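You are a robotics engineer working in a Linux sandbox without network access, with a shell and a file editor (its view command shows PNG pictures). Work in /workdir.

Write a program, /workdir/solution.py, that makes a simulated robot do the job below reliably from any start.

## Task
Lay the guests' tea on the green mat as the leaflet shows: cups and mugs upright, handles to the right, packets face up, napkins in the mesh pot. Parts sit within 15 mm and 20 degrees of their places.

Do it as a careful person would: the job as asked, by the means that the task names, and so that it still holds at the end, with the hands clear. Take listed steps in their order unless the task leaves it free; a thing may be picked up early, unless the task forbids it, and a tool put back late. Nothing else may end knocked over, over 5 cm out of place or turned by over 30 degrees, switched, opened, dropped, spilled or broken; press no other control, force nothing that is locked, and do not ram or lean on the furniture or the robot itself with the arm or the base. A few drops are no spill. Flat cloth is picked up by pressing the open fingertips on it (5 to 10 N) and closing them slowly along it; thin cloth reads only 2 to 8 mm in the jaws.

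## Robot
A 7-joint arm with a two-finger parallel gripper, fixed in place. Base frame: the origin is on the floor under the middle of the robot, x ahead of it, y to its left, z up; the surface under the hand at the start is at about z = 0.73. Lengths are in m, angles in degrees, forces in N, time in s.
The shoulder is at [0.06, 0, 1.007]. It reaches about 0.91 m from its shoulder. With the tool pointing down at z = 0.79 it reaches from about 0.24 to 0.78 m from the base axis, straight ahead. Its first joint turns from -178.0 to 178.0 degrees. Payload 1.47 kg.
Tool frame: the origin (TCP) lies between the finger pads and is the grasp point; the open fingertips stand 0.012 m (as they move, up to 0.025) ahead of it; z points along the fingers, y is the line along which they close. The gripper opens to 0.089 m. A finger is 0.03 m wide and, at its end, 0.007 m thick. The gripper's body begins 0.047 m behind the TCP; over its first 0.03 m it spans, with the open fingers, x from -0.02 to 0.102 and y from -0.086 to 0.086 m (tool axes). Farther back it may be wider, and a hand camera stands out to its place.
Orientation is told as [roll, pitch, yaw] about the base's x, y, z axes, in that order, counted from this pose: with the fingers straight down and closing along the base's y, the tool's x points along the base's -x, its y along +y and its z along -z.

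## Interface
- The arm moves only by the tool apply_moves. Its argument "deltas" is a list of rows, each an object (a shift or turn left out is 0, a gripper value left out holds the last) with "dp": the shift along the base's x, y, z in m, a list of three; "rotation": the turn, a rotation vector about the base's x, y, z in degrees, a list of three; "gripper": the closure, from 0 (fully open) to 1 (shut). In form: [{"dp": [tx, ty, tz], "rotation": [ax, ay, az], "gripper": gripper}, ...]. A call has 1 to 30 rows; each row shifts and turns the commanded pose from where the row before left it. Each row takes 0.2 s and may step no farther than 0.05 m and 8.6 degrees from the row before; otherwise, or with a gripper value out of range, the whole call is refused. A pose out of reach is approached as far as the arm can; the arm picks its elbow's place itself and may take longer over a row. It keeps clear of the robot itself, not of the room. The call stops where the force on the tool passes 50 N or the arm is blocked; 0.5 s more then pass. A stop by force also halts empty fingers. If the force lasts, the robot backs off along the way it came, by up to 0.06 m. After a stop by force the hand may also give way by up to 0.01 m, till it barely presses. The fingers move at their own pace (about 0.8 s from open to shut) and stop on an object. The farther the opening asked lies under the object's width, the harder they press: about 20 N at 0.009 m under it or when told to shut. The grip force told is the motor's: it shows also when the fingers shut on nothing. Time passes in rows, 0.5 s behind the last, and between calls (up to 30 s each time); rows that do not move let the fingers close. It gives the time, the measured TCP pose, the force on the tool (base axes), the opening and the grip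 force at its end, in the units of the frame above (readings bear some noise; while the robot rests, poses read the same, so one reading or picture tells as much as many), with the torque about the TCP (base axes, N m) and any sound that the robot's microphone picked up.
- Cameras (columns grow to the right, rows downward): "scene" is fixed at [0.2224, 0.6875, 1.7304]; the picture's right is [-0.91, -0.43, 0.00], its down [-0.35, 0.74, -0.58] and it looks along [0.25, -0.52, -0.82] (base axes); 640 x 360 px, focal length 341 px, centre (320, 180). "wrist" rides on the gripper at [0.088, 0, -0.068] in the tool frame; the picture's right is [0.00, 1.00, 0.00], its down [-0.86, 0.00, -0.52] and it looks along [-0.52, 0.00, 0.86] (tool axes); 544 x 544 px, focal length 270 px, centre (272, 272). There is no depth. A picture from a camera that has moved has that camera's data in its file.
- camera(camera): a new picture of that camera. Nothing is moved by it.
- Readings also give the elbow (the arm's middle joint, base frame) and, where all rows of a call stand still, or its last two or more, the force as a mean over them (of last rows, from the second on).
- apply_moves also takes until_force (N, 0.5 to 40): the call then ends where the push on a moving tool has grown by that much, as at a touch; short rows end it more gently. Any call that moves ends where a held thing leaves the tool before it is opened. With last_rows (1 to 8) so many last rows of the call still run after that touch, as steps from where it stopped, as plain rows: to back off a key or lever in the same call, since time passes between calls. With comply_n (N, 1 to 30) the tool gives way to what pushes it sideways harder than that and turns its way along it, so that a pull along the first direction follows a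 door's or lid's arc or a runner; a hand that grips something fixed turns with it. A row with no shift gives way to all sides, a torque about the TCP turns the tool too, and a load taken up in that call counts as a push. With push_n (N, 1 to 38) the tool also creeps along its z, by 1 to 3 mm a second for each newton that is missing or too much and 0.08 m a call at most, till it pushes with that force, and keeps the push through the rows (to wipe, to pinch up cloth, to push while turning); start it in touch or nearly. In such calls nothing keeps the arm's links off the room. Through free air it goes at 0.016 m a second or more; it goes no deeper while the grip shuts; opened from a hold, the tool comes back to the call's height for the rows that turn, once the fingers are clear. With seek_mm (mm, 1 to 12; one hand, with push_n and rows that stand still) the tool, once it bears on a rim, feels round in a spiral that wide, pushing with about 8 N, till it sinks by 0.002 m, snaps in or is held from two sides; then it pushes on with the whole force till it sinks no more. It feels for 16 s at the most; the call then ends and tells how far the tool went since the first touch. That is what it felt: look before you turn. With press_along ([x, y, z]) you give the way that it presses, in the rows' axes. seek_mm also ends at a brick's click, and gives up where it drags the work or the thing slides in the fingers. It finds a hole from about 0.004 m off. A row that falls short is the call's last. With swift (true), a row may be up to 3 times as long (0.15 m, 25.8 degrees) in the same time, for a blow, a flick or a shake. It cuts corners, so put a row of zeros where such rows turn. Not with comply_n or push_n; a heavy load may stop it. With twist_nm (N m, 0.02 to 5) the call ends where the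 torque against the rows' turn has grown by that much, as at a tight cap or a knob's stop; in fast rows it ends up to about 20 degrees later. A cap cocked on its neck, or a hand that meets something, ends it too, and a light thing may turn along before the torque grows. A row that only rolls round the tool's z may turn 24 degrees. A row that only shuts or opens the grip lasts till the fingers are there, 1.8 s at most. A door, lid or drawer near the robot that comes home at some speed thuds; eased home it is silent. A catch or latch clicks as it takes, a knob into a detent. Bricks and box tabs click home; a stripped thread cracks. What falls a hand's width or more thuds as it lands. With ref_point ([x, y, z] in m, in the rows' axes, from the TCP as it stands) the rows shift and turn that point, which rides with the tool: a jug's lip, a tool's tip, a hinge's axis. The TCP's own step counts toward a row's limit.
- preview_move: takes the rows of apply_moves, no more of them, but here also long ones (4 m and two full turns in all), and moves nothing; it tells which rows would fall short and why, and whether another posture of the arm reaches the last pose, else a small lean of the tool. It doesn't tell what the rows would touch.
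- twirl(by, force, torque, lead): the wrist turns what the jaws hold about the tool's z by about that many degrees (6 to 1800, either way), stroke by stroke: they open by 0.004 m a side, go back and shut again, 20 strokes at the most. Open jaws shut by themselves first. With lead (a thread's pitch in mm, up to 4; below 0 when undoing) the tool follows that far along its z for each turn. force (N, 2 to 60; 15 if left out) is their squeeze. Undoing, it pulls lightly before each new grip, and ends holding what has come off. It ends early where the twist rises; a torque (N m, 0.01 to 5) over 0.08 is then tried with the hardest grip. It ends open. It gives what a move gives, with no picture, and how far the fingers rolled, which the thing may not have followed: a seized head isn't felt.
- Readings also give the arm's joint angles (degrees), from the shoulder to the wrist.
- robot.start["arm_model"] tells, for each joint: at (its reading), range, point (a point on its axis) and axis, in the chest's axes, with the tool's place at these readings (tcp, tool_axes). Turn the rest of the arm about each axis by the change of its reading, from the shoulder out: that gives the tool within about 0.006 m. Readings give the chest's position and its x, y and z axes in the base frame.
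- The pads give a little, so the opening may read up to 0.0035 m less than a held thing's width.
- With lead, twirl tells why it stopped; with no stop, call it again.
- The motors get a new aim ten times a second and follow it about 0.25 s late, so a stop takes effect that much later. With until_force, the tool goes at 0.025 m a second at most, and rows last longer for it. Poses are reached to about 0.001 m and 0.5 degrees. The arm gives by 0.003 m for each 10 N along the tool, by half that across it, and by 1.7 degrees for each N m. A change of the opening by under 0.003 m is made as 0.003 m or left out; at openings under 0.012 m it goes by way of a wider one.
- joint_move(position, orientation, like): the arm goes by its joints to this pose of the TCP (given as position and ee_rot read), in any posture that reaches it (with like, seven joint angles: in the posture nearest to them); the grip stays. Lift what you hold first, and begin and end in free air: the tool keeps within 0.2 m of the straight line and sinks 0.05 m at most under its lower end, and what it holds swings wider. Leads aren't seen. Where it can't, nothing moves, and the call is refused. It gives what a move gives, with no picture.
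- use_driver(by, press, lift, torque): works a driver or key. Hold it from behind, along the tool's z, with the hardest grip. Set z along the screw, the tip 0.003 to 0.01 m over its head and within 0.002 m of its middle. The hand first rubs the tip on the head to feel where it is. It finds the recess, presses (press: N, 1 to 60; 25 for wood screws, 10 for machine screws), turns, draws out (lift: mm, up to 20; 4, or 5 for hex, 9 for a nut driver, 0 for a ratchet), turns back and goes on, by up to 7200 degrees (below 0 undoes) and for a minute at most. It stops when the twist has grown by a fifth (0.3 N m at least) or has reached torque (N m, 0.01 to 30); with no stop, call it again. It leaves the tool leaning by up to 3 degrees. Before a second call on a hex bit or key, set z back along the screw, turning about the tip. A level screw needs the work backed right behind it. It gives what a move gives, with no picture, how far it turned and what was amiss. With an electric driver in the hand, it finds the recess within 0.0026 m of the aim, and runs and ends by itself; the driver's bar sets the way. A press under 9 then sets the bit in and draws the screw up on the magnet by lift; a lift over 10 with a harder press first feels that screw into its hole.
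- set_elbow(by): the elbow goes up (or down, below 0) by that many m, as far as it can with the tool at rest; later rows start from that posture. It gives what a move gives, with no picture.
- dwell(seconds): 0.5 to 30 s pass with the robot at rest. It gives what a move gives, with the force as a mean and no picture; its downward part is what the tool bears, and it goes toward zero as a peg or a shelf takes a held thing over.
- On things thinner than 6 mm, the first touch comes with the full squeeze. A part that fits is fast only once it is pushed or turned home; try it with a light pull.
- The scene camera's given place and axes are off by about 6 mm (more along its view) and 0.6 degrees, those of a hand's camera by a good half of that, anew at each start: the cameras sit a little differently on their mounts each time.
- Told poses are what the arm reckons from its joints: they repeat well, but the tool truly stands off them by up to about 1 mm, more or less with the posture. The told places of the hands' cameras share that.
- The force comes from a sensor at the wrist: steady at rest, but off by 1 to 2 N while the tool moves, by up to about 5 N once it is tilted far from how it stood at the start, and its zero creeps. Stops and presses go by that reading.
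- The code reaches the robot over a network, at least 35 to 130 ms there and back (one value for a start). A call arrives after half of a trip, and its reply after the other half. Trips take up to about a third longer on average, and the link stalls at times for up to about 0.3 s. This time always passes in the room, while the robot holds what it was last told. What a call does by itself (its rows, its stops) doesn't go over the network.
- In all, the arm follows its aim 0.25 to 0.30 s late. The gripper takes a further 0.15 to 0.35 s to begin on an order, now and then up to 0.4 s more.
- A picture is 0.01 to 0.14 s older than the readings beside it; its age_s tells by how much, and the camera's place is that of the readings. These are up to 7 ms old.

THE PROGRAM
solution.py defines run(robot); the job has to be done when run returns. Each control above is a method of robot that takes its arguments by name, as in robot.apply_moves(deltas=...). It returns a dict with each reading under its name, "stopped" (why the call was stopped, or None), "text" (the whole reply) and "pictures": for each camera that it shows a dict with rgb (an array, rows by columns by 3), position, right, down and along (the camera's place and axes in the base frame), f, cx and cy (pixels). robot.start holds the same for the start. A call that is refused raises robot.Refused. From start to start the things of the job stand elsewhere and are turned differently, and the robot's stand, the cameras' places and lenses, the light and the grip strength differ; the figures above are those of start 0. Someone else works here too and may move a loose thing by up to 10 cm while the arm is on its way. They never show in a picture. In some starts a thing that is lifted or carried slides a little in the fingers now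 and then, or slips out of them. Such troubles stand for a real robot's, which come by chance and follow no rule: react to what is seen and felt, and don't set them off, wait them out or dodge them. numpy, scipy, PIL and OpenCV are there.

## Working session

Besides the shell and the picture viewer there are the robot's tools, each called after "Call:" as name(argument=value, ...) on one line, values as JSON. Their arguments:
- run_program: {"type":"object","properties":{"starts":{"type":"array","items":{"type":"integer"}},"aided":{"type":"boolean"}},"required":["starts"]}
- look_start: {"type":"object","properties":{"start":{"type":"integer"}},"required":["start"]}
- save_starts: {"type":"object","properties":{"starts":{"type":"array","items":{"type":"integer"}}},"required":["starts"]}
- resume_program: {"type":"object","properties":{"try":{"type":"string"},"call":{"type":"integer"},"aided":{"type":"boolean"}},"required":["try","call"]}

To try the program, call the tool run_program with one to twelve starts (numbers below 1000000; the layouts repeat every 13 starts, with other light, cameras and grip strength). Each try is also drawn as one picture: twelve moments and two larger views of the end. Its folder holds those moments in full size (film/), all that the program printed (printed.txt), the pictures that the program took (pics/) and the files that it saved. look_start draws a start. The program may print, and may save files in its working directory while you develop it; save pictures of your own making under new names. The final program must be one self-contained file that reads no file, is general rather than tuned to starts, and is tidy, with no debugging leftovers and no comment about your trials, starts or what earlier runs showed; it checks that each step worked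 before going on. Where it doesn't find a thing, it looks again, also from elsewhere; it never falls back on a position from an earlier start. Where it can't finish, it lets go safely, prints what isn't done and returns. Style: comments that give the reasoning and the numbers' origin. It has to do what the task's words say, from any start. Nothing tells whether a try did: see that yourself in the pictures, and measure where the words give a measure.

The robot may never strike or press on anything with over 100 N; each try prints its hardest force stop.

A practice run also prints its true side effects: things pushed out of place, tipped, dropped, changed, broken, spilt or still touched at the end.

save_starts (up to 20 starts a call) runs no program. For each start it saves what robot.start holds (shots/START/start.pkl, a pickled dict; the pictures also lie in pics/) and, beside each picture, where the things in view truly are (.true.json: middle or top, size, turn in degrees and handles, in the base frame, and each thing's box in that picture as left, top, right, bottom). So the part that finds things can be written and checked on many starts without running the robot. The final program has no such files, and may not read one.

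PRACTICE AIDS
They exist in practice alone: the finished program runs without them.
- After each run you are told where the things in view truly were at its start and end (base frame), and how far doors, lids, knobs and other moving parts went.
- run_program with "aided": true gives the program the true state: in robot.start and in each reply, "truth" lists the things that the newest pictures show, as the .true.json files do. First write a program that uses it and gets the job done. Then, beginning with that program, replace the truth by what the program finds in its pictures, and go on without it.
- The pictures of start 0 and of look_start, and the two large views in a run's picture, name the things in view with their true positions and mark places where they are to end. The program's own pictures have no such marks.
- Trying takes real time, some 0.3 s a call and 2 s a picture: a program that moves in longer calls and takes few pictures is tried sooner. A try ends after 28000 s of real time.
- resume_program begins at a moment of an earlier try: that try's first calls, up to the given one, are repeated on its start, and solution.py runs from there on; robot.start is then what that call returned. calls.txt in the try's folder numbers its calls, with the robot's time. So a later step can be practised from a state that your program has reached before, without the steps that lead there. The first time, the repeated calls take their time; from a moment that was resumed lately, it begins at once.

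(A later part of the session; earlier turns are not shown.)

```bash
cd /workdir; cat src/5_things.py src/6_room.py
```

```text
# ---------------------------------------------------------------------------- the things

FAR_TILTS = -45, -30, -15, 15, 30, 45, 55


class Grips:
    """Ways to take a thing: (tool pose in its frame, cost).

    width is what the jaws read on it. They come in wider by play, and let go wider by slack.
    The hand comes from above, or along the fingers if slanted. With feel, the fingertips first
    touch the surface. A lifted thing hangs lower by droop. A third item in an option is how the
    thing turns as the jaws close.
    """

    def __init__(self, options, width, play, slack=0.006, slanted=False, feel=False, droop=0.0):
        self.hands, self.costs, *self.turns = (np.array(column) for column in zip(*options))
        self.width, self.opening, self.release = width, min(width + play, OPEN), width + slack
        self.slanted, self.feel, self.droop = slanted, feel, droop

    def backed(self, hands, distance):
        """The hand poses drawn back by a distance."""
        return hands @ shift(z=-distance) if self.slanted else shift(z=distance) @ hands

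    def holds(self, width):
        return abs(width - self.width) < min(0.007, 0.65 * self.width)


class Shape:
    """A thing as it rests one way up, in a frame on the surface under its middle.

    It looks the same after a turn by period. Where it has to be tipped, tipping holds the
    grips for that, the quarter turn as a change of frame, and the shape that it then has.
    A find counts if its score is over trust; right ones reach about 0.9.
    """

    def __init__(self, name, solids, round_marks, marks, grips, far_grips=None, presses=None, period=360, trust=0.62):
        self.name, self.solids, self.round_marks, self.marks = name, solids, round_marks, marks
        self.grips, self.far_grips, self.presses = grips, far_grips, presses
        self.period, self.trust, self.tipping = period, trust, None
        self.balls = np.vstack([skin(solid) for solid in solids])
        self.height = self.balls[:, 2].max()


def skin(solid):
    """Balls of no size round a solid's foot, waist and top."""
    rim = circle(solid.half[0], 0, 14) if len(solid.half) == 2 else np.vstack(
        [rectangle(*solid.half[:2]), polygon(rectangle(*solid.half[:2]), 0.02)[0]])
    points = apply(solid.pose, np.vstack([rim + level * solid.half[-1] * Z for level in (-1, 0, 1)]))
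    return np.column_stack([points, np.zeros(len(points))])


def block(half_x, half_y, height, x=0.0, z=0.0):
    return Solid(shift(x, 0, z + height / 2), half_x, half_y, height / 2)


def drum(radius, height):
    return Solid(shift(z=height / 2), radius, height / 2)


def spots(xs, ys, z):
    return np.array(list(itertools.product(xs, ys, [z])))


def fingertips_at(x, z, yaw, tilt, width):
    """The hand whose fingertips (30 mm wide) are over x, with their lower corner at z."""
    middle = x, 0, z + 0.015 * abs(np.sin(np.radians(tilt)))
    return hand_at(middle, yaw, tilt) @ shift(z=-finger_reach(width))


def across(xs, tilts, z, width, corner=0.0):
    """Grips across a long thing; those near its middle and upright are the safest.

    Leaning fingertips bite a thin thing with their lower corner, which is that far from their middle.
    """
    return [(shift(x) @ turn(Z, yaw) @ fingertips_at(corner * np.sign(tilt), z, 0, tilt, width),
             abs(x) / 0.06 + abs(tilt) / 30) for x in xs for yaw in (0, 180) for tilt in tilts]


def askew(xs, skews, tilts, z, width, corner=0.0):
    """Grips for a long thing that is hard to get at: leaning far, or askew, so that it turns in the jaws."""
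    turns = [(x, skew, shift(x) @ turn(Z, skew) @ shift(-x)) for x in xs for skew in skews]
    return [(turned @ hand, cost + abs(skew) / 30, turned) for x, skew, turned in turns
            for hand, cost in across((x,), tilts, z, width, corner)]


def over_end(leans):
    """The yaws and tilts of a hand that leans toward +x, over the end of a thing that is to come up."""
    return [(yaw, side * lean) for lean in leans for yaw, side in ((0, -1), (180, 1))]


def pressing(x, z):
    """Poses in which the shut fingers' lowest point is at (x, 0, z), to draw a flat thing along."""
    options = []
    for yaw, tilt, spin in itertools.product(range(0, 360, 8), (20, 32, 40, 48), (0, -35, 35, -70, 70)):
        hand = hand_at((0, 0, 0), yaw, tilt) @ turn(Z, spin)
        balls = carried(hand[None], finger_balls(0))[0]
        bottoms = balls[:, :3] - balls[:, 3:] * Z
        lowest = bottoms[bottoms[:, 2] < bottoms[:, 2].min() + 0.0005].mean(axis=0)
        options.append((shift(x, 0, z) @ shift(*-lowest) @ hand, tilt / 60 + abs(spin) / 150))
    return Grips(options, 0, 0)


def packet(name, paper, picture):
    """118 x 58 x 22 mm, with x toward the top of its print, where a dark bowl is shown."""
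    angles = np.linspace(np.pi / 2, 3 * np.pi / 2, 7)
    bowl = np.column_stack([0.0258 + 0.019 * np.cos(angles), 0.016 * np.sin(angles) - 0.0033, np.full(7, 0.02)])
    return Shape(name + " packet", [block(0.059, 0.029, 0.013), block(0.048, 0.021, 0.022)],
                 [patch(circle(0.017, 0.02, 12), paper)],
                 [patch(spots((0.013, 0.020), (-0.009, -0.003, 0.003), 0.02), picture),
                  edge(polygon(bowl, 0.006), -0.5 * LIGHT),
                  patch(spots((-0.052, -0.035, 0.0, 0.047, 0.054), (-0.02, -0.004, 0.012), 0.016), paper),
                  edge(polygon(rectangle(0.0585, 0.0285, 0.012), 0.012), 0.3 * LIGHT, 0.0025)],
                 Grips(across((0, -0.015, 0.015), (0, -15, 15, -30, 30), 0.003, 0.058), 0.0575, 0.011, 0.005),
                 Grips(askew((0, -0.02, 0.02), (0, -15, 15, -28, 28), FAR_TILTS, 0.003, 0.058), 0.0575, 0.031),
                 pressing(0, 0.022))


def spoon():
    """108 mm long, with x toward the bowl; the handle is 6 to 9 mm wide."""
    handle = spots(np.linspace(-0.05, 0.018, 9), (0,), 0.004)
    bowl = circle(1, 0, 12) * (0.0155, 0.0112, 0) + (0.039, 0, 0.005)
    ends = np.array([(-0.054, 0, 0.004), (0.0545, 0, 0.005)])
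    middle = np.tile(0.004 * Z, (8, 1))
    grips = across((0.004, -0.008, -0.02, -0.032, -0.042), (0, -15, 15, -30, 30), 0.0, 0.008, 0.009)
    # A corner of the fingertips is too small to turn it far.
    far_grips = (askew((0.01, -0.012, -0.034), (-15, 15, -30, 30, -45, 45), (0, -15, 15), 0.0, 0.008, 0.009)
                 + askew((0.01, -0.012, -0.034), (0, -15, 15), (-30, 30, -45, 45), 0.0, 0.008, 0.009))
    face_up, face_down = (
        Shape("spoon", [block(0.039, 0.0045, 0.006, x=-0.015), block(0.016, 0.011, 0.007, x=0.039)],
              [patch(middle[:1], BRASS), contrast([middle], [circle(0.011, 0.004, 8)], 0.25 * YELLOW)],
              [patch(handle, BRASS), patch(spots((0.032, 0.039, 0.046), (-0.006, 0, 0.006), 0.004), BRASS),
               ridge((handle, np.tile(X, (9, 1))), 0.35 * YELLOW, 0.006),
               edge(polygon(bowl, 0.006), 0.3 * YELLOW),
               edge((ends, np.array([-Y, Y])), 0.25 * YELLOW, 0.003)],
              Grips(grips, 0.0075, 0.014, 0.007, feel=True),
              Grips(far_grips, 0.0075, 0.04, feel=True),
              pressing(0.039, 0.002)) for _ in range(2))
    # Stood on its bowl 20 degrees past upright, it comes down on its other side when it is let go.
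    raising = [(turn(Z, 180) @ shift(0.042) @ turn(Z, yaw) @ fingertips_at(0.009 * np.sign(tilt), 0, 0, tilt, 0.008),
                abs(abs(tilt) - 52) / 30) for yaw, tilt in over_end((52, 45, 58))]
    face_down.tipping = (Grips(raising, 0.0075, 0.014, 0.004, feel=True),
                         shift(0.054) @ turn(Z, 180) @ turn(Y, 110) @ shift(-0.054, 0, -0.003), face_up)
    return face_up, face_down


def saucer():
    """Too wide for the jaws, so it is pinched at its rim with the hand leaning 45 degrees outward."""
    pinches = [(turn(Z, yaw) @ hand_at((0.0455, 0, 0.0125), 90 * side, 0, 45 * side)
                @ shift(z=-finger_reach(0.005)), 0) for yaw in range(0, 360, 15) for side in (-1, 1)]
    return Shape("saucer", [drum(0.053, 0.019)],
                 [patch(circle(0.041, 0.014, 12), WHITE), ridge(ring(0.049, 0.017), -0.12 * YELLOW, 0.004),
                  edge(ring(0.047, 0.016), 0.35 * LIGHT)], [],
                 Grips(pinches, 0.005, 0.011, 0.011, slanted=True, droop=0.012), period=15)


def pot():
    """Black mesh with a silver rim, gripped just under that rim, where it is stiff."""
    grips = [(hand_at((0, 0, 0.073), yaw, tilt), abs(tilt) / 30)
             for yaw in range(0, 360, 15) for tilt in (0, -15, 15, 30, 45)]
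    upright = Shape("pot", [drum(0.036, 0.088)],
                    [patch(circle(0.0348, 0.087, 12), WHITE), ridge(ring(0.0348, 0.087), 0.5 * LIGHT, 0.004),
                     patch(np.vstack([circle(0.02, 0.04, 6), circle(0.02, 0.01, 6)]), BLACK)], [],
                    Grips(grips, 0.0705, 0.0185, 0.014), period=15)

    # Fallen on its side it has its rim toward +x. The TCP stays 8 mm short of its axis.
    def gripping(x, options):
        hands = [hand_at((x, 0, 0.036), yaw, tilt) @ shift(z=-0.008) for yaw, tilt in options]
        return Grips([(hand, abs(tilt) / 60) for hand, (_, tilt) in zip(hands, options)], 0.0705, 0.0185, 0.014)

    laid = shift(z=0.036) @ turn(Y, 90) @ shift(z=-0.044)
    flanks = spots(np.linspace(-0.04, 0.035, 8), (-0.0355, 0.0355), 0.036), np.tile(X, (16, 1))
    fallen = Shape("pot", [drum(0.036, 0.088).moved(laid)], [patch(circle(0.024, 0.062, 12), MESH)],
                   [ridge(arch(0.0355, 0.043, 0.036), 0.3 * LIGHT, 0.004), patch(arch(0.0355, 0.043, 0.036)[0], SHADED_WHITE),
                    patch(np.vstack([arch(0.035, x, 0.036)[0] for x in (-0.04, -0.02, 0.02)]), MESH),
                    border(flanks, 0.003), border(arch(0.035, -0.044, 0.036), 0.003)],
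                   gripping(0.02, list(itertools.product((0, 180), (0, -20, 20)))))
    fallen.tipping = gripping(0.027, over_end((35, 45, 55, 25))), inverse(laid), upright
    return [upright, fallen]


def napkins():
    """A bundle of 116 x 52 x 18 mm with a 21 mm green band: standing, and lying along x."""
    standing = Shape("napkins", [block(0.009, 0.026, 0.116)], [patch(circle(0.004, 0.116, 4), WHITE)],
                     [patch(spots((-0.004, 0.004), (-0.02, -0.01, 0, 0.01, 0.02), 0.116), WHITE),
                      edge(polygon(rectangle(0.009, 0.026, 0.116), 0.008), 0.3 * LIGHT)],
                     Grips(across((0,), (0, -20, 20), 0.092, 0.052), 0.051, 0.024), period=180)
    band = spots((-0.0103, 0.0103), np.linspace(-0.02, 0.02, 5), 0.018)
    lying = Shape("napkins", [block(0.058, 0.026, 0.018)],
                  [patch(circle(0.005, 0.018, 4), GREEN), patch(circle(0.022, 0.018, 12), WHITE)],
                  [edge((band, np.sign(band[:, :1]) * Y), -0.5 * LIGHT),
                   patch(spots((-0.05, -0.025, 0.025, 0.05), (-0.019, 0, 0.019), 0.018), WHITE),
                   edge(polygon(rectangle(0.058, 0.026, 0.018), 0.012), 0.4 * LIGHT)],
                  Grips(across((0, -0.02, 0.02), (0, -15, 15, -30, 30), 0.002, 0.052), 0.051, 0.02),
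                  Grips(askew((0, -0.025, 0.025), (0, -18, 18, -35, 35), FAR_TILTS, 0.002, 0.052), 0.051, 0.038),
                  pressing(0, 0.018), period=180)
    # The hand leans over the end that comes up, so near it that the fingers stay above the pot's rim.
    leaning = [(fingertips_at(0.040, 0.0015, yaw, tilt, 0.052), abs(abs(tilt) - 45) / 30)
               for yaw, tilt in over_end((25, 35, 45, 55))]
    lying.tipping = Grips(leaning, 0.051, 0.02, 0.008), shift(z=0.058) @ turn(Y, -90) @ shift(z=-0.009), standing
    return [standing, lying]


def vessel(name, height, foot, belly, waist, handle):
    """A cup or mug: upright, upside down, and fallen on its side.

    Its wall has a radius of 29 mm and foot is that of its base. The rest are depths under the rim:
    belly where the wall begins to narrow, waist where it is gripped, and handle that part's
    centre line as (radius, depth).
    """
    radius, width, band = 0.029, 0.057, 0.14 * height
    handle = np.array([(out, 0, depth) for out, depth in handle])
    body = drum(radius, height)
    loop = Solid(shift(*(handle.min(axis=0) + handle.max(axis=0)) / 2), 0.013, 0.004, np.ptp(handle[:, 2]) / 2 + 0.004)

    def shape(frame, solids, round_marks, marks, grips):
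        # White on white is easily imagined, so these shapes have to fit more closely than the others.
        return Shape(name, [solid.moved(frame) for solid in solids], round_marks, marks, grips, trust=0.84)

    def handle_marks(points):
        # Its width of 8 mm tells it from the lines that are printed on the mat.
        points = points + 0.002 * Z
        return [ridge((points, np.tile(X, (len(points), 1))), 0.1 * LIGHT, 0.007, (-0.0018, 0.0018)),
                patch(np.vstack([points - 0.002 * Y, points + 0.002 * Y]), WHITE)]

    def round_grip(x, z, yaw, tilt):
        # With the TCP 13 mm short of the middle, the rim and the handle clear the gripper's body.
        return hand_at((x, 0, z), yaw, tilt) @ shift(z=-0.013)

    def from_above(z):
        return Grips([(round_grip(0, z, yaw + off, tilt), abs(off) / 50 + abs(tilt) / 30)
                      for yaw in (0, 180) for off in (0, -20, 20, -40, 40) for tilt in (0, -15, 15)],
                     width, 0.018, 0.009)

    def tipping(x, z):
        # From 30 degrees one way to 60 the other, neither the camera nor the wrist meets the table.
        return Grips([(round_grip(x, z, 0, -30), 0)], width, 0.018, 0.007)

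    half = len(handle) // 2
    base = [patch(circle(0.012, height, 6), WHITE), edge(ring(foot, height), 0.08 * LIGHT - 0.025 * YELLOW),
            even(circle(foot - 0.004, height, 16), circle(foot / 2 - 0.002, height, 16)), border(ring(radius, belly))]
    upturned = shape(np.eye(4), [body, loop], base, handle_marks(handle[half:]), from_above(waist))

    righted = shift(z=height) @ turn(X, 180)
    rim = [patch(circle(0.027, height, 12), WHITE), ridge(ring(0.027, height), 0.15 * LIGHT, 0.004),
           patch(circle(0.018, height, 8), SHADED_WHITE)]
    upright = shape(righted, [body, loop], rim, handle_marks(apply(righted, handle[:half])), from_above(height - waist))

    # Between its two quarter turns it lies with the handle up, and is not let out of the jaws.
    laid = shift(z=radius) @ turn(Y, -90) @ shift(z=-waist)
    lying = shape(laid, [body, loop], [], [], None)
    upturned.tipping = tipping(0, waist), laid, lying
    lying.tipping = tipping(0, radius), righted @ inverse(laid), upright

    # Left to itself it rolls till the handle meets the table, so it is gripped 6 mm higher. The
    # frame is under the blue band, which is easy to find.
    def arc(across, depth):
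        return arch(across, band - depth, radius)

    rolled = shift(band - waist) @ laid
    flanks = spots(band - np.linspace(0.002, belly - 0.002, 8), (-radius, radius), radius)
    side = [patch(arc(radius, band)[0], BAND_BLUE), ridge(arc(radius, band), -0.3 * YELLOW, 0.0065),
            patch(np.vstack([arc(0.024, depth)[0] for depth in (waist, height - 0.008)]), SHADED_WHITE),
            border((flanks, np.tile(X, (16, 1)))), border(arc(foot, height))]
    fallen = shape(rolled, [body, loop.moved(turn(Z, 118)), loop.moved(turn(Z, -118))],
                   [trace(circle(0.01, 0.057, 12), BAND_BLUE), trace(circle(0.012, 0.057, 6), WHITE)], side,
                   Grips([(round_grip(band - waist, radius + 0.001, yaw, 0), 0) for yaw in (0, 180)], width, 0.018))
    fallen.tipping = tipping(band - waist, radius + 0.006), righted @ inverse(rolled), upright
    return [upright, upturned, fallen]


# Each thing's shapes, the one that it is to end in first. Sizes are measured in close pictures.
PACKETS = {
    "orange": [packet("orange", ((-0.9, 0.13, 0.21), (0.2, 0.27, 0.40)), ((-1.8, -0.9, -0.16), (-0.7, -0.25, 0.05)))],
    "purple": [packet("purple", ((-0.8, -0.02, -0.16), (0.3, 0.08, -0.06)), ((-1.6, 0.1, -0.8), (-0.4, 0.45, -0.25)))],
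    "blue": [packet("blue", ((-0.8, -0.22, -0.08), (0.2, -0.08, 0.01)), ((-1.9, -0.45, -0.55), (-0.8, -0.1, -0.2)))]}
(*SPOON, FACE_DOWN), SAUCER, POT, NAPKINS = spoon(), [saucer()], pot(), napkins()
MUG = vessel("mug", 0.072, 0.0285, 0.071, 0.036,
             [(0.034, 0.010), (0.040, 0.010), (0.046, 0.012), (0.052, 0.018), (0.054, 0.026),
              (0.052, 0.038), (0.047, 0.047), (0.041, 0.052), (0.035, 0.055)])
CUP = vessel("cup", 0.055, 0.018, 0.030, 0.024,
             [(0.034, 0.008), (0.039, 0.008), (0.044, 0.010), (0.048, 0.014), (0.049, 0.019),
              (0.048, 0.026), (0.044, 0.032), (0.039, 0.036), (0.034, 0.039)])
NESTED = {CUP[0], SAUCER[0]}, {NAPKINS[0], POT[0]}


def leaflet():
    """A board of 420 x 305 mm that leans back by 30 degrees, in a frame under its front edge."""
    board = shift(z=0.006) @ turn(Y, -60)
    front = apply(board, spots((0,), np.linspace(-0.2, 0.2, 21), 0))
    sides = [(apply(board, spots(np.linspace(0.005, 0.1, 10), (0.21 * side,), 0)), np.tile(-side * X, (10, 1)))
             for side in (-1, 1)]
    solids = [Solid(board @ shift(0.15, 0, -0.003), 0.1525, 0.21, 0.004), block(0.0965, 0.21, 0.008, x=0.0965),
              Solid(shift(0.193) @ turn(Y, -99) @ shift(0.134), 0.134, 0.21, 0.004)]
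    round_edge = circle(0.008, 0.006, 8)
    paper_on_wood = Mark([round_edge, round_edge * (-1, -1, 1)],
                         lambda colours: likeness(colours[:, 0], WHITE) * likeness(colours[:, 1], WOOD))
    return Shape("leaflet", solids, [paper_on_wood],
                 [edge((front, np.tile(-Y, (21, 1))), 0.4 * LIGHT, 0.003)]
                 + [edge(side, 0.25 * LIGHT, 0.003) for side in sides], None, trust=0.5)


def printed_mat():
    """The mat's border line; its long and its short sides each tell of a shift across them."""
    points, tangents = polygon(rectangle(*MAT_BORDER), 0.015)
    sides = [ridge((points[which], tangents[which]), 0.2 * LIGHT, 0.003) for which in (tangents.T[:2] != 0)]
    return Shape("mat", [block(*MAT_HALF, 0.001, z=-MAT_THICKNESS)], [], sides, None)


LEAFLET, MAT = leaflet(), printed_mat()


# The task allows 15 mm and 20 degrees; our own measure may be off by 3 mm and 4 degrees.
GOOD, PASSABLE = (0.006, 8), (0.012, 16)


class Part:
    """One thing of the job, with its place, and the part that it is to stand on or in."""

    def __init__(self, shapes, place, base=None):
        self.shapes, self.place, self.base = shapes, place, base
        self.name, self.shape, self.pose = shapes[0].name, None, None
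        self.lost = True            # it has to be searched for
        self.dropped = False        # it may have turned over
        self.tried = []             # grips that failed, in its frame
        self.parked = []            # poses from which it had to be put somewhere else

    def solids(self):
        return [solid.moved(self.pose) for solid in self.shape.solids]

    def target(self):
        """Its place; in a saucer or the pot that is the middle of these, 5 mm up."""
        if self.base is None or not self.base.within(*PASSABLE):
            return self.place
        return shift(*(self.base.pose[:3, 3] + 0.005 * Z - self.place[:3, 3])) @ self.place

    def last_move(self):
        """The grips and the targets that bring it to its place, or None if it has to be turned over first."""
        final = self.shapes[0]
        targets = np.array([self.target() @ turn(Z, yaw) for yaw in range(0, 360, final.period)])
        if self.shape is final:
            return final.grips, targets
        grips, quarter, _ = self.shape.tipping
        return (grips, targets @ quarter) if self.shapes is NAPKINS else None

    def within(self, distance, angle):
        if self.lost or self.shape is not self.shapes[0]:
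            return False
        scale = 360 / self.shape.period
        turned = abs(wrap(scale * (bearing(self.pose[:, 0]) - bearing(self.place[:, 0])))) / scale
        return turned < angle and apart(self.pose, self.target()) < distance and apart(self.pose, self.place) < PASSABLE[0]


def setting(mat):
    """The parts in the order of the leaflet's steps."""
    def at(place, yaw=0):
        return mat @ shift(*place) @ turn(Z, yaw)

    # Of two alike, the place farther from where they wait comes first, so none is carried over its twin.
    saucers = [Part(SAUCER, at(place)) for place in SAUCER_PLACES]
    pot = Part(POT, at(POT_PLACE))
    return ([Part(PACKETS[colour], at(place)) for colour, place in FIELDS.items()]
            + [Part(MUG, at(place, -90)) for place in MUG_PLACES[::-1]] + saucers
            + [Part(CUP, saucer.place @ turn(Z, -90), saucer) for saucer in saucers[::-1]]
            + [Part(SPOON, at(place)) for place in SPOON_PLACES[::-1]] + [pot, Part(NAPKINS, pot.place, pot)])

# ---------------------------------------------------------------------------- the room

class Room:
    """What is known of the table: the mat, the parts, fixed obstacles and where it is bare."""

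    STEP = 0.003

    def __init__(self, mat):
        self.mat, self.parts = mat, setting(mat)
        self.table = mat[2, 3] - MAT_THICKNESS
        # The robot's own foot and column.
        self.fixtures = [Solid(shift(0.06, 0, 0.9), 0.085, 0.2), Solid(shift(0.03, 0, 0.4), 0.15, 0.15, 0.35)]
        self.axes = mat[:3, :2]
        self.cells = grid(mat @ shift(0.1, 0.1, -MAT_THICKNESS), 0.5, 0.8, self.STEP)
        self.on_mat = self.off_mat(self.cells) < 0.008
        self.votes = np.zeros(self.on_mat.shape)
        self._measure()

    def off_mat(self, points):
        """How far points lie outside the mat's edge, below zero inside."""
        return (np.abs(apply(inverse(self.mat), points)[..., :2]) - MAT_HALF).max(axis=-1)

    def move_mat(self, mat):
        """Takes note that the mat has been shifted, with all that lies on it."""
        change = mat @ inverse(self.mat)
        for part in self.parts:
            part.place = change @ part.place
            if part.pose is not None and self.off_mat(part.pose[:3, 3]) < 0:
                part.pose = change @ part.pose
        self.mat = mat
        self.on_mat = self.off_mat(self.cells) < 0.008
        self._measure()

    def surface(self, points):
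        return self.table + MAT_THICKNESS * (self.off_mat(points) < 0)

    def solids(self, but=None):
        known = [part for part in self.parts if part.pose is not None and part is not but]
        return self.fixtures + [solid for part in known for solid in part.solids()]

    def found(self):
        return [part for part in self.parts if not part.lost]

    def after(self, part):
        """The parts whose turn comes later, as far as they have been found."""
        return [other for other in self.found() if self.parts.index(other) > self.parts.index(part)]

    def in_the_way(self, part):
        """A later part that lies on the part's place or too near it for the fingers, or None."""
        final, target = part.shapes[0], part.target()
        for other in self.after(part):
            gaps = [solid.distance(apply(target, final.balls[:, :3])).min() for solid in other.solids()]
            gaps += [solid.moved(target).distance(apply(other.pose, other.shape.balls[:, :3])).min() for solid in final.solids]
            if min(gaps) < 0.018 and not other.within(*PASSABLE) and not part.within(*PASSABLE):
                return other
        return None

    def clashes(self, part, shape, pose):
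        """The other parts that are known to be where this one would be."""
        def covers(shape, pose, other):
            # A spoon that lies raised is seen up to 15 mm off, differently from each side.
            inside = min(solid.moved(pose).distance(other[:3, 3] + 0.005 * Z) for solid in shape.solids) < 0.003
            return inside or apart(pose, other) < 0.018

        others = [other for other in self.found() if other is not part and {shape, other.shape} not in NESTED]
        return [other for other in others if covers(shape, pose, other.pose) or covers(other.shape, other.pose, pose)]

    def hidden(self, eye, points, solids):
        return np.any([solid.hides(eye, points) for solid in solids], axis=0)

    def note(self, shot):
        """Marks the table bare or not, wherever the picture shows it from steeply above."""
        colours, eye = shot.sample(self.cells), shot.pose[:3, 3]
        seen = np.isfinite(colours[..., 0]) & (unit(eye - self.cells)[..., 2] > 0.72)
        covered = np.zeros_like(seen)
        covered[seen] = self.hidden(eye, self.cells[seen], self.solids())
        covered = ndimage.binary_dilation(covered, iterations=3)
        seen[seen] = ~self.hidden(eye, self.cells[seen], self.fixtures)
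        wood = likeness(ndimage.median_filter(np.nan_to_num(colours), (3, 3, 1)), WOOD) > 0.5
        # Glare can hide wood in one picture, so a vote against it counts less.
        votes = np.where(self.on_mat | wood, 1.0, -0.6) * (seen & ~covered)
        # Under a part, the table is guessed to be as it is next to it.
        votes += 0.5 * ndimage.gaussian_filter(votes, 6) * (seen & covered)
        self.votes = np.clip(self.votes + votes, -1.5, 1.5)
        self._measure()

    def _measure(self):
        # Specks of under 15 mm are glare or shade. Brown patches of under 100 cm2 may lie beyond the table.
        bare = ndimage.binary_closing(self.on_mat | (self.votes > 0), np.ones((5, 5)))
        regions, _ = ndimage.label(ndimage.binary_opening(bare, np.ones((7, 7))))
        top = (regions > 0) & (np.bincount(regions.ravel())[regions] * self.STEP ** 2 > 0.01)
        hull = cv2.convexHull(np.argwhere(top)[:, ::-1].astype(np.int32))
        self.top = cv2.fillConvexPoly(np.zeros(top.shape, np.uint8), hull, 1) > 0
        self.inland = self.STEP * ndimage.distance_transform_edt(self.top)
        bare &= self.top
        self.free = self.STEP * ndimage.distance_transform_edt(bare)
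        clutter = self.top & ~bare
        self.uncluttered = self.STEP * (ndimage.distance_transform_edt(~clutter) - ndimage.distance_transform_edt(clutter))

    def lookup(self, field, points):
        index = (points - self.cells[0, 0]) @ self.axes / self.STEP
        return ndimage.map_coordinates(field, np.moveaxis(index, -1, 0), order=1, mode="nearest")

    def add_wall(self):
        """The wall stands on the table's far edge: the nearest line behind the mat with no table beyond."""
        points = self.cells[self.top]
        lines = [self.mat @ turn(Z, yaw) for yaw in range(-30, 31)]
        depths = [apply(inverse(line), points)[:, 0].max() for line in lines]
        best = np.argmin(depths / np.cos(np.radians(range(-30, 31))))
        self.fixtures.append(Solid(lines[best] @ shift(depths[best] + 0.1), 0.1, 1.5, 1.5))

    def gap(self, balls, but=None, most=0.05):
        """The least distance from each row of balls to the solids, as far as it is under most."""
        centres, radii = balls[..., :3], balls[..., 3]
        middles = centres.mean(axis=1)
        spans = (norm(centres - middles[:, None]) + radii).max(axis=1)
        gaps = np.full(len(balls), most)
        for solid in self.solids(but):
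            near = solid.distance(middles) - spans < gaps
            if near.any():
                gaps[near] = np.minimum(gaps[near], (solid.distance(centres[near]) - radii[near]).min(axis=1))
        return gaps

    def headroom(self, balls):
        """The same for the table top, and for what else lies on it, taken as 18 mm high like the tray."""
        centres, radii = balls[..., :3], balls[..., 3]
        over = centres[..., 2] - self.surface(centres) - radii
        beside = self.lookup(self.uncluttered, centres) - radii
        return over.min(axis=1), np.maximum(over - 0.018, beside).min(axis=1)
```

```bash
cd /workdir; cat src/7_planning.py
```

```text
# ---------------------------------------------------------------------------- planning

HOVER = 0.08                        # from here the hand camera sees a thing between the fingertips
SIGHT = 16                          # at this tilt the clear middle of its picture looks straight down


def viewing(point, yaw, slope, distance):
    """The hand pose that shows a point from a distance, along a line that leans by slope."""
    eye = point - distance * hand_at((0, 0, 0), yaw, slope)[:3, 2]
    return hand_at(eye, yaw, slope + SIGHT) @ shift(*-CAMERA_PLACE)


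class Planner:
    """Chooses views, grips and routes that the arm can reach without touching anything."""

    def __init__(self, arm, room):
        self.arm, self.room, self.kinematics = arm, room, arm.kinematics

    def strain(self, hands, width, but=None, grips=None):
        """A cost for each hand pose, infinite where it is out of reach or something is in the way.

        With grips, the way in is checked too.
        """
        joints, hit = self.kinematics.solve(hands)
        if grips:
            hovering, near = self.kinematics.refine(grips.backed(hands, HOVER), joints, 8)
            hit &= near & (hovering[:, 3] > 27) & (hovering[:, 5] > 16)
        costs = np.full(len(hands), np.inf)
        if not hit.any():
            return costs
        hands, joints = hands[hit], joints[hit]
        fingers = carried(hands, np.vstack([finger_balls(width), knuckle_balls(width)]))
        bulk = np.hstack([carried(hands, BODY_BALLS), self.kinematics.wrist_balls(joints)])
        floor, clutter = self.room.headroom(bulk)
        tight, wide = np.full(len(hands), np.inf), floor
        for distance in (0, 0.025, 0.05, HOVER) if grips else (0,):
            back = np.zeros((len(hands), 1, 4))
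            if grips:
                back[:, 0, :3] = (grips.backed(hands, distance) - hands)[:, :3, 3]
            tight = np.minimum(tight, self.room.gap(fingers + back, but))
            wide = np.minimum(wide, self.room.gap(bulk + back, but))
        # The map of clutter is rough, so it only counts against a pose and does not rule it out.
        cost = (1.5 * ramp(tight, 0.008, 0) + 1.5 * ramp(wide, 0.03, 0.004) + 2 * ramp(clutter, 0.006, -0.006)
                + 2 * ramp(self.room.headroom(fingers)[1], 0.001, -0.008)
                + 0.5 * ramp(np.abs(joints[:, 6]), 90, 170) + 0.5 * ramp(np.abs(joints[:, 4]), 45, 115)
                + ramp(joints[:, 3], 45, 27) + ramp(joints[:, 3], 160, 175) + ramp(joints[:, 5], 28, 20))
        costs[hit] = np.where((tight > 0) & (wide > 0.004), cost, np.inf)
        return costs

    def views(self, point, distance, but=None, avoid=()):
        """Hand poses that show the point from about that far, best first; avoid lists used camera places."""
        options = np.array(list(itertools.product(range(-180, 180, 20), (0, -12, 12, 25, 40), (0, 0.06, 0.13))))
        hands = np.array([viewing(point, yaw_of(self.arm.aim) + spin, slope, distance + extra)
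                          for spin, slope, extra in options])
        costs = np.abs(options) @ (1 / 200, 1 / 25, 1 / 0.08) + self.strain(hands, OPEN)
        eyes = apply(hands, [CAMERA_PLACE])[:, 0]
        for used in avoid:
            costs += 3 * ramp(norm(eyes - used), 0.12, 0.04)
        # The sight line is checked from the point's side, for a ring round it.
        for spot in point + circle(0.04, 0, 6):
            costs += 0.6 * self.room.hidden(spot, eyes, self.room.solids(but))
        return [hands[index] for index in cheapest(costs, 8)]

    def picks(self, part, grips):
        """The cost of each grip on the part as it lies; those like one that failed cost more."""
        costs = grips.costs + self.strain(part.pose @ grips.hands, grips.opening, part, grips)
        for turns in grips.turns:
            swept = apply(part.pose @ turns, part.shape.balls[:, :3])
            room = np.minimum(self.room.lookup(self.room.uncluttered, swept).min(axis=1),
                              self.room.gap(carried(part.pose @ turns, part.shape.balls), part))
            costs += 3 * ramp(room, 0.003, -0.006)
        for failed in part.tried:
            costs += [1.5 * ramp(unlikeness(hand, failed), 0.03, 0) for hand in grips.hands]
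        return costs

    def transfer(self, part, grips, targets, extra=0.0):
        """The best grip (a tool pose in the part's frame) and target (that frame at the end), or None."""
        picks = self.picks(part, grips)
        best = cheapest(picks, max(8, 600 // len(targets)))
        if not best:
            return None
        places = (targets[:, None] @ grips.hands[best]).reshape(-1, 4, 4)
        costs = self.strain(places, grips.release, part, grips).reshape(len(targets), -1)
        spin = np.abs(wrap(yaw_of(places).reshape(costs.shape) - yaw_of(part.pose @ grips.hands[best])))
        costs += picks[best] + np.reshape(extra, (-1, 1)) + spin / 400
        for _ in range(8):
            index = costs.argmin()
            if np.isinf(costs.flat[index]):
                break
            hand, target = grips.hands[best[index % len(best)]], targets[index // len(best)]
            pick = part.pose @ hand
            start = pick, self.kinematics.solve(pick[None])[0][0]
            if self.route(target @ hand, (part, grips, hand), start) is not None:
                return hand, target
            costs[:, index % len(best)] += 0.5
            costs[index // len(best)] += 0.5
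            costs.flat[index] = np.inf
        return None

    def pull(self, part):
        """A hand pose (in its frame) that presses on the part and the way to draw it nearer, or None."""
        room, presses = self.room, part.shape.presses
        hands = part.pose @ presses.hands
        costs = self.picks(part, presses)
        spot = part.pose[:3, 3]
        # It may not be drawn over anything, nor over the mat's edge.
        space = self.space(room.solids(part))
        inward = bearing(self.kinematics.shoulder - spot)
        plans = []
        for off, length in itertools.product(range(-75, 76, 15), (0.04, 0.07, 0.1, 0.14)):
            way = length * turn(Z, inward + off)[:3, 0]
            steps = np.linspace(0, 1, 6)[1:, None] * way
            margins = room.lookup(space, apply(part.pose, part.shape.balls[:, :3]) + steps[:, None]).min(axis=1)
            sides = room.off_mat(spot + steps) < 0
            if margins[-1] > 0.01 and margins.min() > 0.002 and sides.all() == sides.any():
                gain = norm((spot - self.kinematics.shoulder)[:2]) - norm((spot + way - self.kinematics.shoulder)[:2])
                plans.append((ramp(margins[-1], 0.05, 0.01) - gain / 0.04, steps))
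        best = cheapest(costs, 40)
        options = []
        for cost, steps in plans if best else []:
            along = np.array([shift(*step) @ hands[index] for index in best for step in steps])
            totals = cost + costs[best] + self.strain(along, 0, part, presses).reshape(len(best), -1).max(axis=1)
            options += [(totals[index], presses.hands[best[index]], steps[-1]) for index in cheapest(totals, 1)]
        return min(options, key=lambda option: option[0])[1:] if options else None

    def space(self, solids):
        """For each cell of the table, how far it is to the solids, to clutter or to the edge."""
        return np.min([self.room.free] + [solid.distance(self.room.cells + 0.012 * Z) for solid in solids], axis=0)

    def free_poses(self, part, outline, yaws, for_long, shun=()):
        """Level poses for a part with room round its outline and far from shun, and their costs.

        For a long stay it keeps off the places that are filled before its turn comes.
        """
        room = self.room
        solids = room.solids(part)
        if for_long:
            solids += [solid.moved(other.place) for other in room.parts[:room.parts.index(part) + 1]
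                       for solid in other.shapes[0].solids]
        space = self.space(solids)
        points = room.cells[::8, ::8][space[::8, ::8] > 0.025]
        points[:, 2] = room.surface(points)
        yaws = bearing(room.mat[:, 0]) + np.array(yaws)
        poses = upright_poses(np.repeat(points, len(yaws), axis=0), np.tile(yaws, len(points)))
        outlines = apply(poses, outline)
        margins, off_mat = room.lookup(space, outlines).min(axis=1), room.off_mat(outlines)
        level = (off_mat.min(axis=1) > 0) | (off_mat.max(axis=1) < 0.005)
        # The arm is at its most nimble 0.36 to 0.58 m from its axis.
        out = norm((poses[:, :3, 3] - self.kinematics.shoulder)[:, :2])
        costs = (norm(poses[:, :3, 3] - part.pose[:3, 3]) / 0.6 + 2 * ramp(margins, 0.045, 0.01)
                 + 0.5 * ramp(out, 0.36, 0.24) + 6 * ramp(out, 0.58, 0.9)
                 + sum(4 * ramp(norm((poses - pose)[:, :2, 3]), 0.35, 0.05) for pose in shun))
        best = cheapest(np.where(level & (margins > 0.01) & (out < 0.7), costs, np.inf), 600)
        return poses[best], costs[best]

    def prospects(self, part, poses):
        """For each of the poses, the cost of taking the part from there with a grip that suits its place."""
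        if not part.last_move() or not len(poses):
            return 0.0
        grips, targets = part.last_move()
        places = (targets[:2, None] @ grips.hands).reshape(-1, 4, 4)
        fits = grips.costs + self.strain(places, grips.release, part, grips).reshape(-1, len(grips.hands)).min(axis=0)
        costs = [fits[index] - fits.min() + self.strain(poses @ grips.hands[index], grips.opening, part, grips)
                 for index in cheapest(fits, 5)]
        return np.min(costs + [np.full(len(poses), 4.0)], axis=0)

    def stations(self, part):
        """Free poses where the part can be tipped, with their costs."""
        grips, quarter, tipped = part.shape.tipping
        poses, costs = self.free_poses(part, circle(0.06 if tipped in SPOON else 0.048, 0, 12), range(0, 360, 30), False)
        # If a cup got away, it could roll 6 cm before its handle stopped it.
        costs += 2 * ramp(self.room.lookup(self.room.inland, poses[:, :3, 3]), 0.12, 0.07)
        leaning = grips.hands[0], quarter @ grips.hands[0]
        for hand in (*leaning, *blend(*leaning)[3::4]):
            costs = costs + self.strain(poses @ hand, grips.opening, part, grips) / 2
            best = cheapest(costs, len(costs))
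            poses, costs = poses[best], costs[best]
        return poses[:30], costs[:30]

    def route(self, goal, held=None, start=None):
        """Poses that lead to the goal, or with a load to right above it. None if there is no way.

        held is (part, grips, hand pose in its frame); start is (pose, joints), or else the arm's own.
        """
        ahead = start is not None
        start = start or (self.arm.aim, self.arm.joints)
        end = goal, self.kinematics.solve(goal[None])[0][0]
        plans = [([start, end], False, 2.0)]
        if held:
            # A load should stay level, and be tipped only over the free spot where it is to land.
            plans.insert(0, ([start, end], True, 1.3))
            level = turn(Z, yaw_of(goal) - yaw_of(start[0])) @ start[0]
            level[:3, 3] = goal[:3, 3]
            joints, hit = self.kinematics.solve(level[None])
            if hit[0] and angle_between(level, goal) > 45:
                plans.insert(0, ([start, (level, joints[0]), end], True, 1.0))
        best, least = None, np.inf
        for stops, level, weight in plans:
            legs = [self.arc(*stops[k:k + 2], level) for k in range(len(stops) - 1)]
            line, guess = (np.concatenate([[first], *column]) for first, column in zip(start, zip(*legs)))
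            cost, path = Course(self, held, line, guess, ahead).best()
            if weight * cost < least:
                best, least = path, weight * cost
                if ahead:
                    break
        return best

    def arc(self, start, end, level):
        """The poses and joints on the way that turns the joints evenly.

        With level, the lean and the distance from the shoulder change evenly instead.
        """
        change = end[1] - start[1]
        # The hand turns the way round that keeps the last joint within its range.
        spin = change[0] - change[6]
        spin += wrap(yaw_of(end[0]) - yaw_of(start[0]) - spin)
        poses = blend(start[0], end[0], spin, int(np.abs(change).sum() / 12) + 1)
        parts = np.arange(1, len(poses) + 1)[:, None] / len(poses)
        joints = start[1] + parts * change
        if level:
            centre = self.kinematics.shoulder[:2]
            radii = np.linspace(norm(start[0][:2, 3] - centre), norm(end[0][:2, 3] - centre), len(poses) + 1)
            poses[:, :2, 3] = centre + radii[1:, None] * unit(poses[:, :2, 3] - centre)
        else:
            heights = poses[:-1, 2, 3].copy()
            poses[:-1] = self.kinematics.forward(joints)[0][:-1]
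            poses[:-1, 2, 3] = heights
        return poses, joints


class Course:
    """The best way along a line of hand poses, which may be left sideways and upward.

    A load is kept low and over the table, so that it comes to no harm if it slips.
    """

    SPARE = 0.02
    SIDEWAYS = np.linspace(-0.21, 0.21, 29)
    RISES = 0, 0.008, 0.018, 0.03, 0.045, 0.06, 0.08, 0.105, 0.135, 0.17, 0.21, 0.26, 0.32

    def __init__(self, planner, held, line, joints, ahead):
        self.room, self.kinematics, self.line, self.joints = planner.room, planner.kinematics, line, joints
        # A plan made ahead keeps a reserve, so that it still passes when the time comes.
        self.reserve = int(ahead)
        self.part, width = (held[0], held[1].width) if held else (None, planner.arm.width)
        self.fingers = np.vstack([finger_balls(width), knuckle_balls(width)])
        if held:
            self.load = carried(inverse(held[2])[None], self.part.shape.balls)[0]
            # It must not drag even if it slides down till the pads just hold its top.
            hold = apply(line[0], self.load[:, :3])[:, 2].max() - apply(line[0], self.fingers[:, :3])[:, 2].min()
            self.sag = np.clip(hold + 0.006 - self.SPARE, held[1].droop, 0.025)

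    def groups(self, poses):
        """The balls of the fingers, of the gripper's body and, last, of the load."""
        groups = [carried(poses, self.fingers), carried(poses, BODY_BALLS)]
        return groups + [carried(shift(z=-self.sag) @ poses, self.load)] if self.part else groups

    def risks(self, poses):
        """The cost of a metre's way at each pose, with the load's height counted apart."""
        groups = self.groups(poses)
        spare = np.min([(self.room.gap(balls, self.part, self.SPARE), *self.room.headroom(balls)) for balls in groups],
                       axis=(0, 1))
        risks = np.where(spare > 0.003 + 0.003 * self.reserve, 25 * ramp(spare, self.SPARE - 0.001, 0.003) ** 2, np.inf)
        if not self.part:
            return risks, 1.0
        drop = groups[-1][..., 2].min(axis=1) + self.sag - self.room.table
        inland = self.room.lookup(self.room.inland, groups[-1][..., :3].mean(axis=1))
        return risks, 1 + (drop / 0.04) ** 2 + 15 * ramp(inland, 0.10, 0.03)

    def followed(self, poses, guess, margin):
        """The joints for the poses, which of them the arm can take with a margin (degrees), and the wrist's room."""
        joints, hit = self.kinematics.refine(poses, guess, 8)
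        # The elbow and the wrist stay bent, as far as they are at the start.
        least = np.minimum(np.add((25, 13), margin + 2 * self.reserve), self.joints[0, [3, 5]] - 2)
        hit &= (joints[:, [3, 5]] > least).all(axis=1)
        return joints, hit, self.room.gap(self.kinematics.wrist_balls(joints), self.part, 0.03)

    def lattice(self):
        """For each pose of the line and each step sideways: the pose at its best height, the joints and the cost."""
        chord = (self.line[-1] - self.line[0])[:3, 3] * (1, 1, 0)
        side = unit(np.cross(chord, Z) if norm(chord) > 0.03 else (self.line[0, :3, 3] - self.kinematics.shoulder) * (1, 1, 0))
        lows = self.line.copy()
        floor = self.room.mat[2, 3] + self.SPARE
        lift = floor - np.hstack([balls[..., 2] - balls[..., 3] for balls in self.groups(lows)]).min(axis=1)
        lows[:, 2, 3] += lift if self.part else np.maximum(lift, 0)
        lows = (np.array([shift(*step * side) for step in self.SIDEWAYS]) @ lows[:, None]).reshape(-1, 4, 4)
        poses, joints = lows.copy(), np.repeat(self.joints, len(self.SIDEWAYS), axis=0)
        costs, open_ones = np.full(len(lows), np.inf), np.arange(len(lows))
        for rise in self.RISES:
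            raised = shift(z=rise) @ lows[open_ones]
            risks, plain = self.risks(raised)
            plain = plain + rise / 0.1 + np.zeros(len(raised))
            totals, tracks = risks + plain, joints[open_ones]
            better = totals < costs[open_ones]
            if better.any():
                tracks[better], hit, room = self.followed(raised[better], tracks[better], 1)
                # The wrist needs more room than the hand, since the arm picks its elbow's place itself.
                totals[better] += np.where(hit & (room > 0.002), 25 * ramp(room, 0.03, 0.004) ** 2
                                           + 4 * ramp(tracks[better, 5], 26, 14), np.inf)
                better = totals < costs[open_ones]
                chosen = open_ones[better]
                poses[chosen], joints[chosen], costs[chosen] = raised[better], tracks[better], totals[better]
            open_ones = open_ones[costs[open_ones] > plain + 0.5]
            if not len(open_ones):
                break
        return poses, joints, costs

    def best(self):
        """The cost and the poses of the best way that passes a closer check, or (inf, None)."""
        poses, joints, costs = self.lattice()
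        index = np.arange(len(poses)).reshape(len(self.line), -1)
        links = (index[:-1], index[1:]), (index[:, :-1], index[:, 1:]), (index[:-1, :-1], index[1:, 1:]), (index[:-1, 1:], index[1:, :-1])
        here, there = (np.concatenate([link[end].ravel() for link in links]) for end in (0, 1))
        # A step that only turns the hand takes as long as one of 15 mm.
        lengths = np.maximum(norm((poses[here] - poses[there])[:, :3, 3]), 0.015)
        lengths[np.abs(joints[here] - joints[there]).max(axis=1) > 24 - 4 * self.reserve] = np.inf
        first, last = index[[0, -1], len(self.SIDEWAYS) // 2]
        for _ in range(4):
            graph = sparse.csr_matrix((lengths * (costs[here] + costs[there]), (here, there)), (len(poses),) * 2)
            totals, onward = sparse.csgraph.dijkstra(graph, False, last, return_predecessors=True)
            if np.isinf(totals[first]):
                break
            nodes = [first]
            while nodes[-1] != last:
                nodes.append(onward[nodes[-1]])
            path, faults = self.walk(poses[nodes], joints[nodes])
            if not faults.any():
                return totals[first], path
            costs[np.array(nodes)[faults]] += 50
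        return np.inf, None

    def walk(self, poses, joints):
        """The rows from the line's start through the poses to its end, and the poses near which they do not pass."""
        # It rises before it comes to what is in the way, and sinks only behind it.
        poses[:, 2, 3] = ndimage.maximum_filter1d(poses[:, 2, 3], 3) if self.part else np.maximum(
            poses[:, 2, 3], ndimage.maximum_filter1d(poses[:, 2, 3] - 0.015, 3))
        stops, guesses = [self.line[0], *poses, self.line[-1]], [self.joints[0], *joints, self.joints[-1]]
        legs = [blend(*stops[k:k + 2], step=0.03) for k in range(len(stops) - 1)]
        guess = np.vstack([np.linspace(*guesses[k:k + 2], len(leg) + 1)[1:] for k, leg in enumerate(legs)])
        path, leg_of = np.vstack(legs), np.repeat(np.arange(len(legs)), [len(leg) for leg in legs])
        _, passes, room = self.followed(path, guess, 0)
        passes &= room > min(0.012, room[0] - 0.004, room[-1] - 0.004)
        # Straight up from the start and down to the end there is no less room than at these.
        across = (leg_of > 0) & (leg_of < len(legs) - 1)
        passes[across] &= np.isfinite(self.risks(path[across])[0])
        faults = np.isin(np.arange(len(poses)), np.r_[leg_of[~passes], leg_of[~passes] - 1])
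        return path[leg_of < len(legs) - 1] if self.part else path, faults
```

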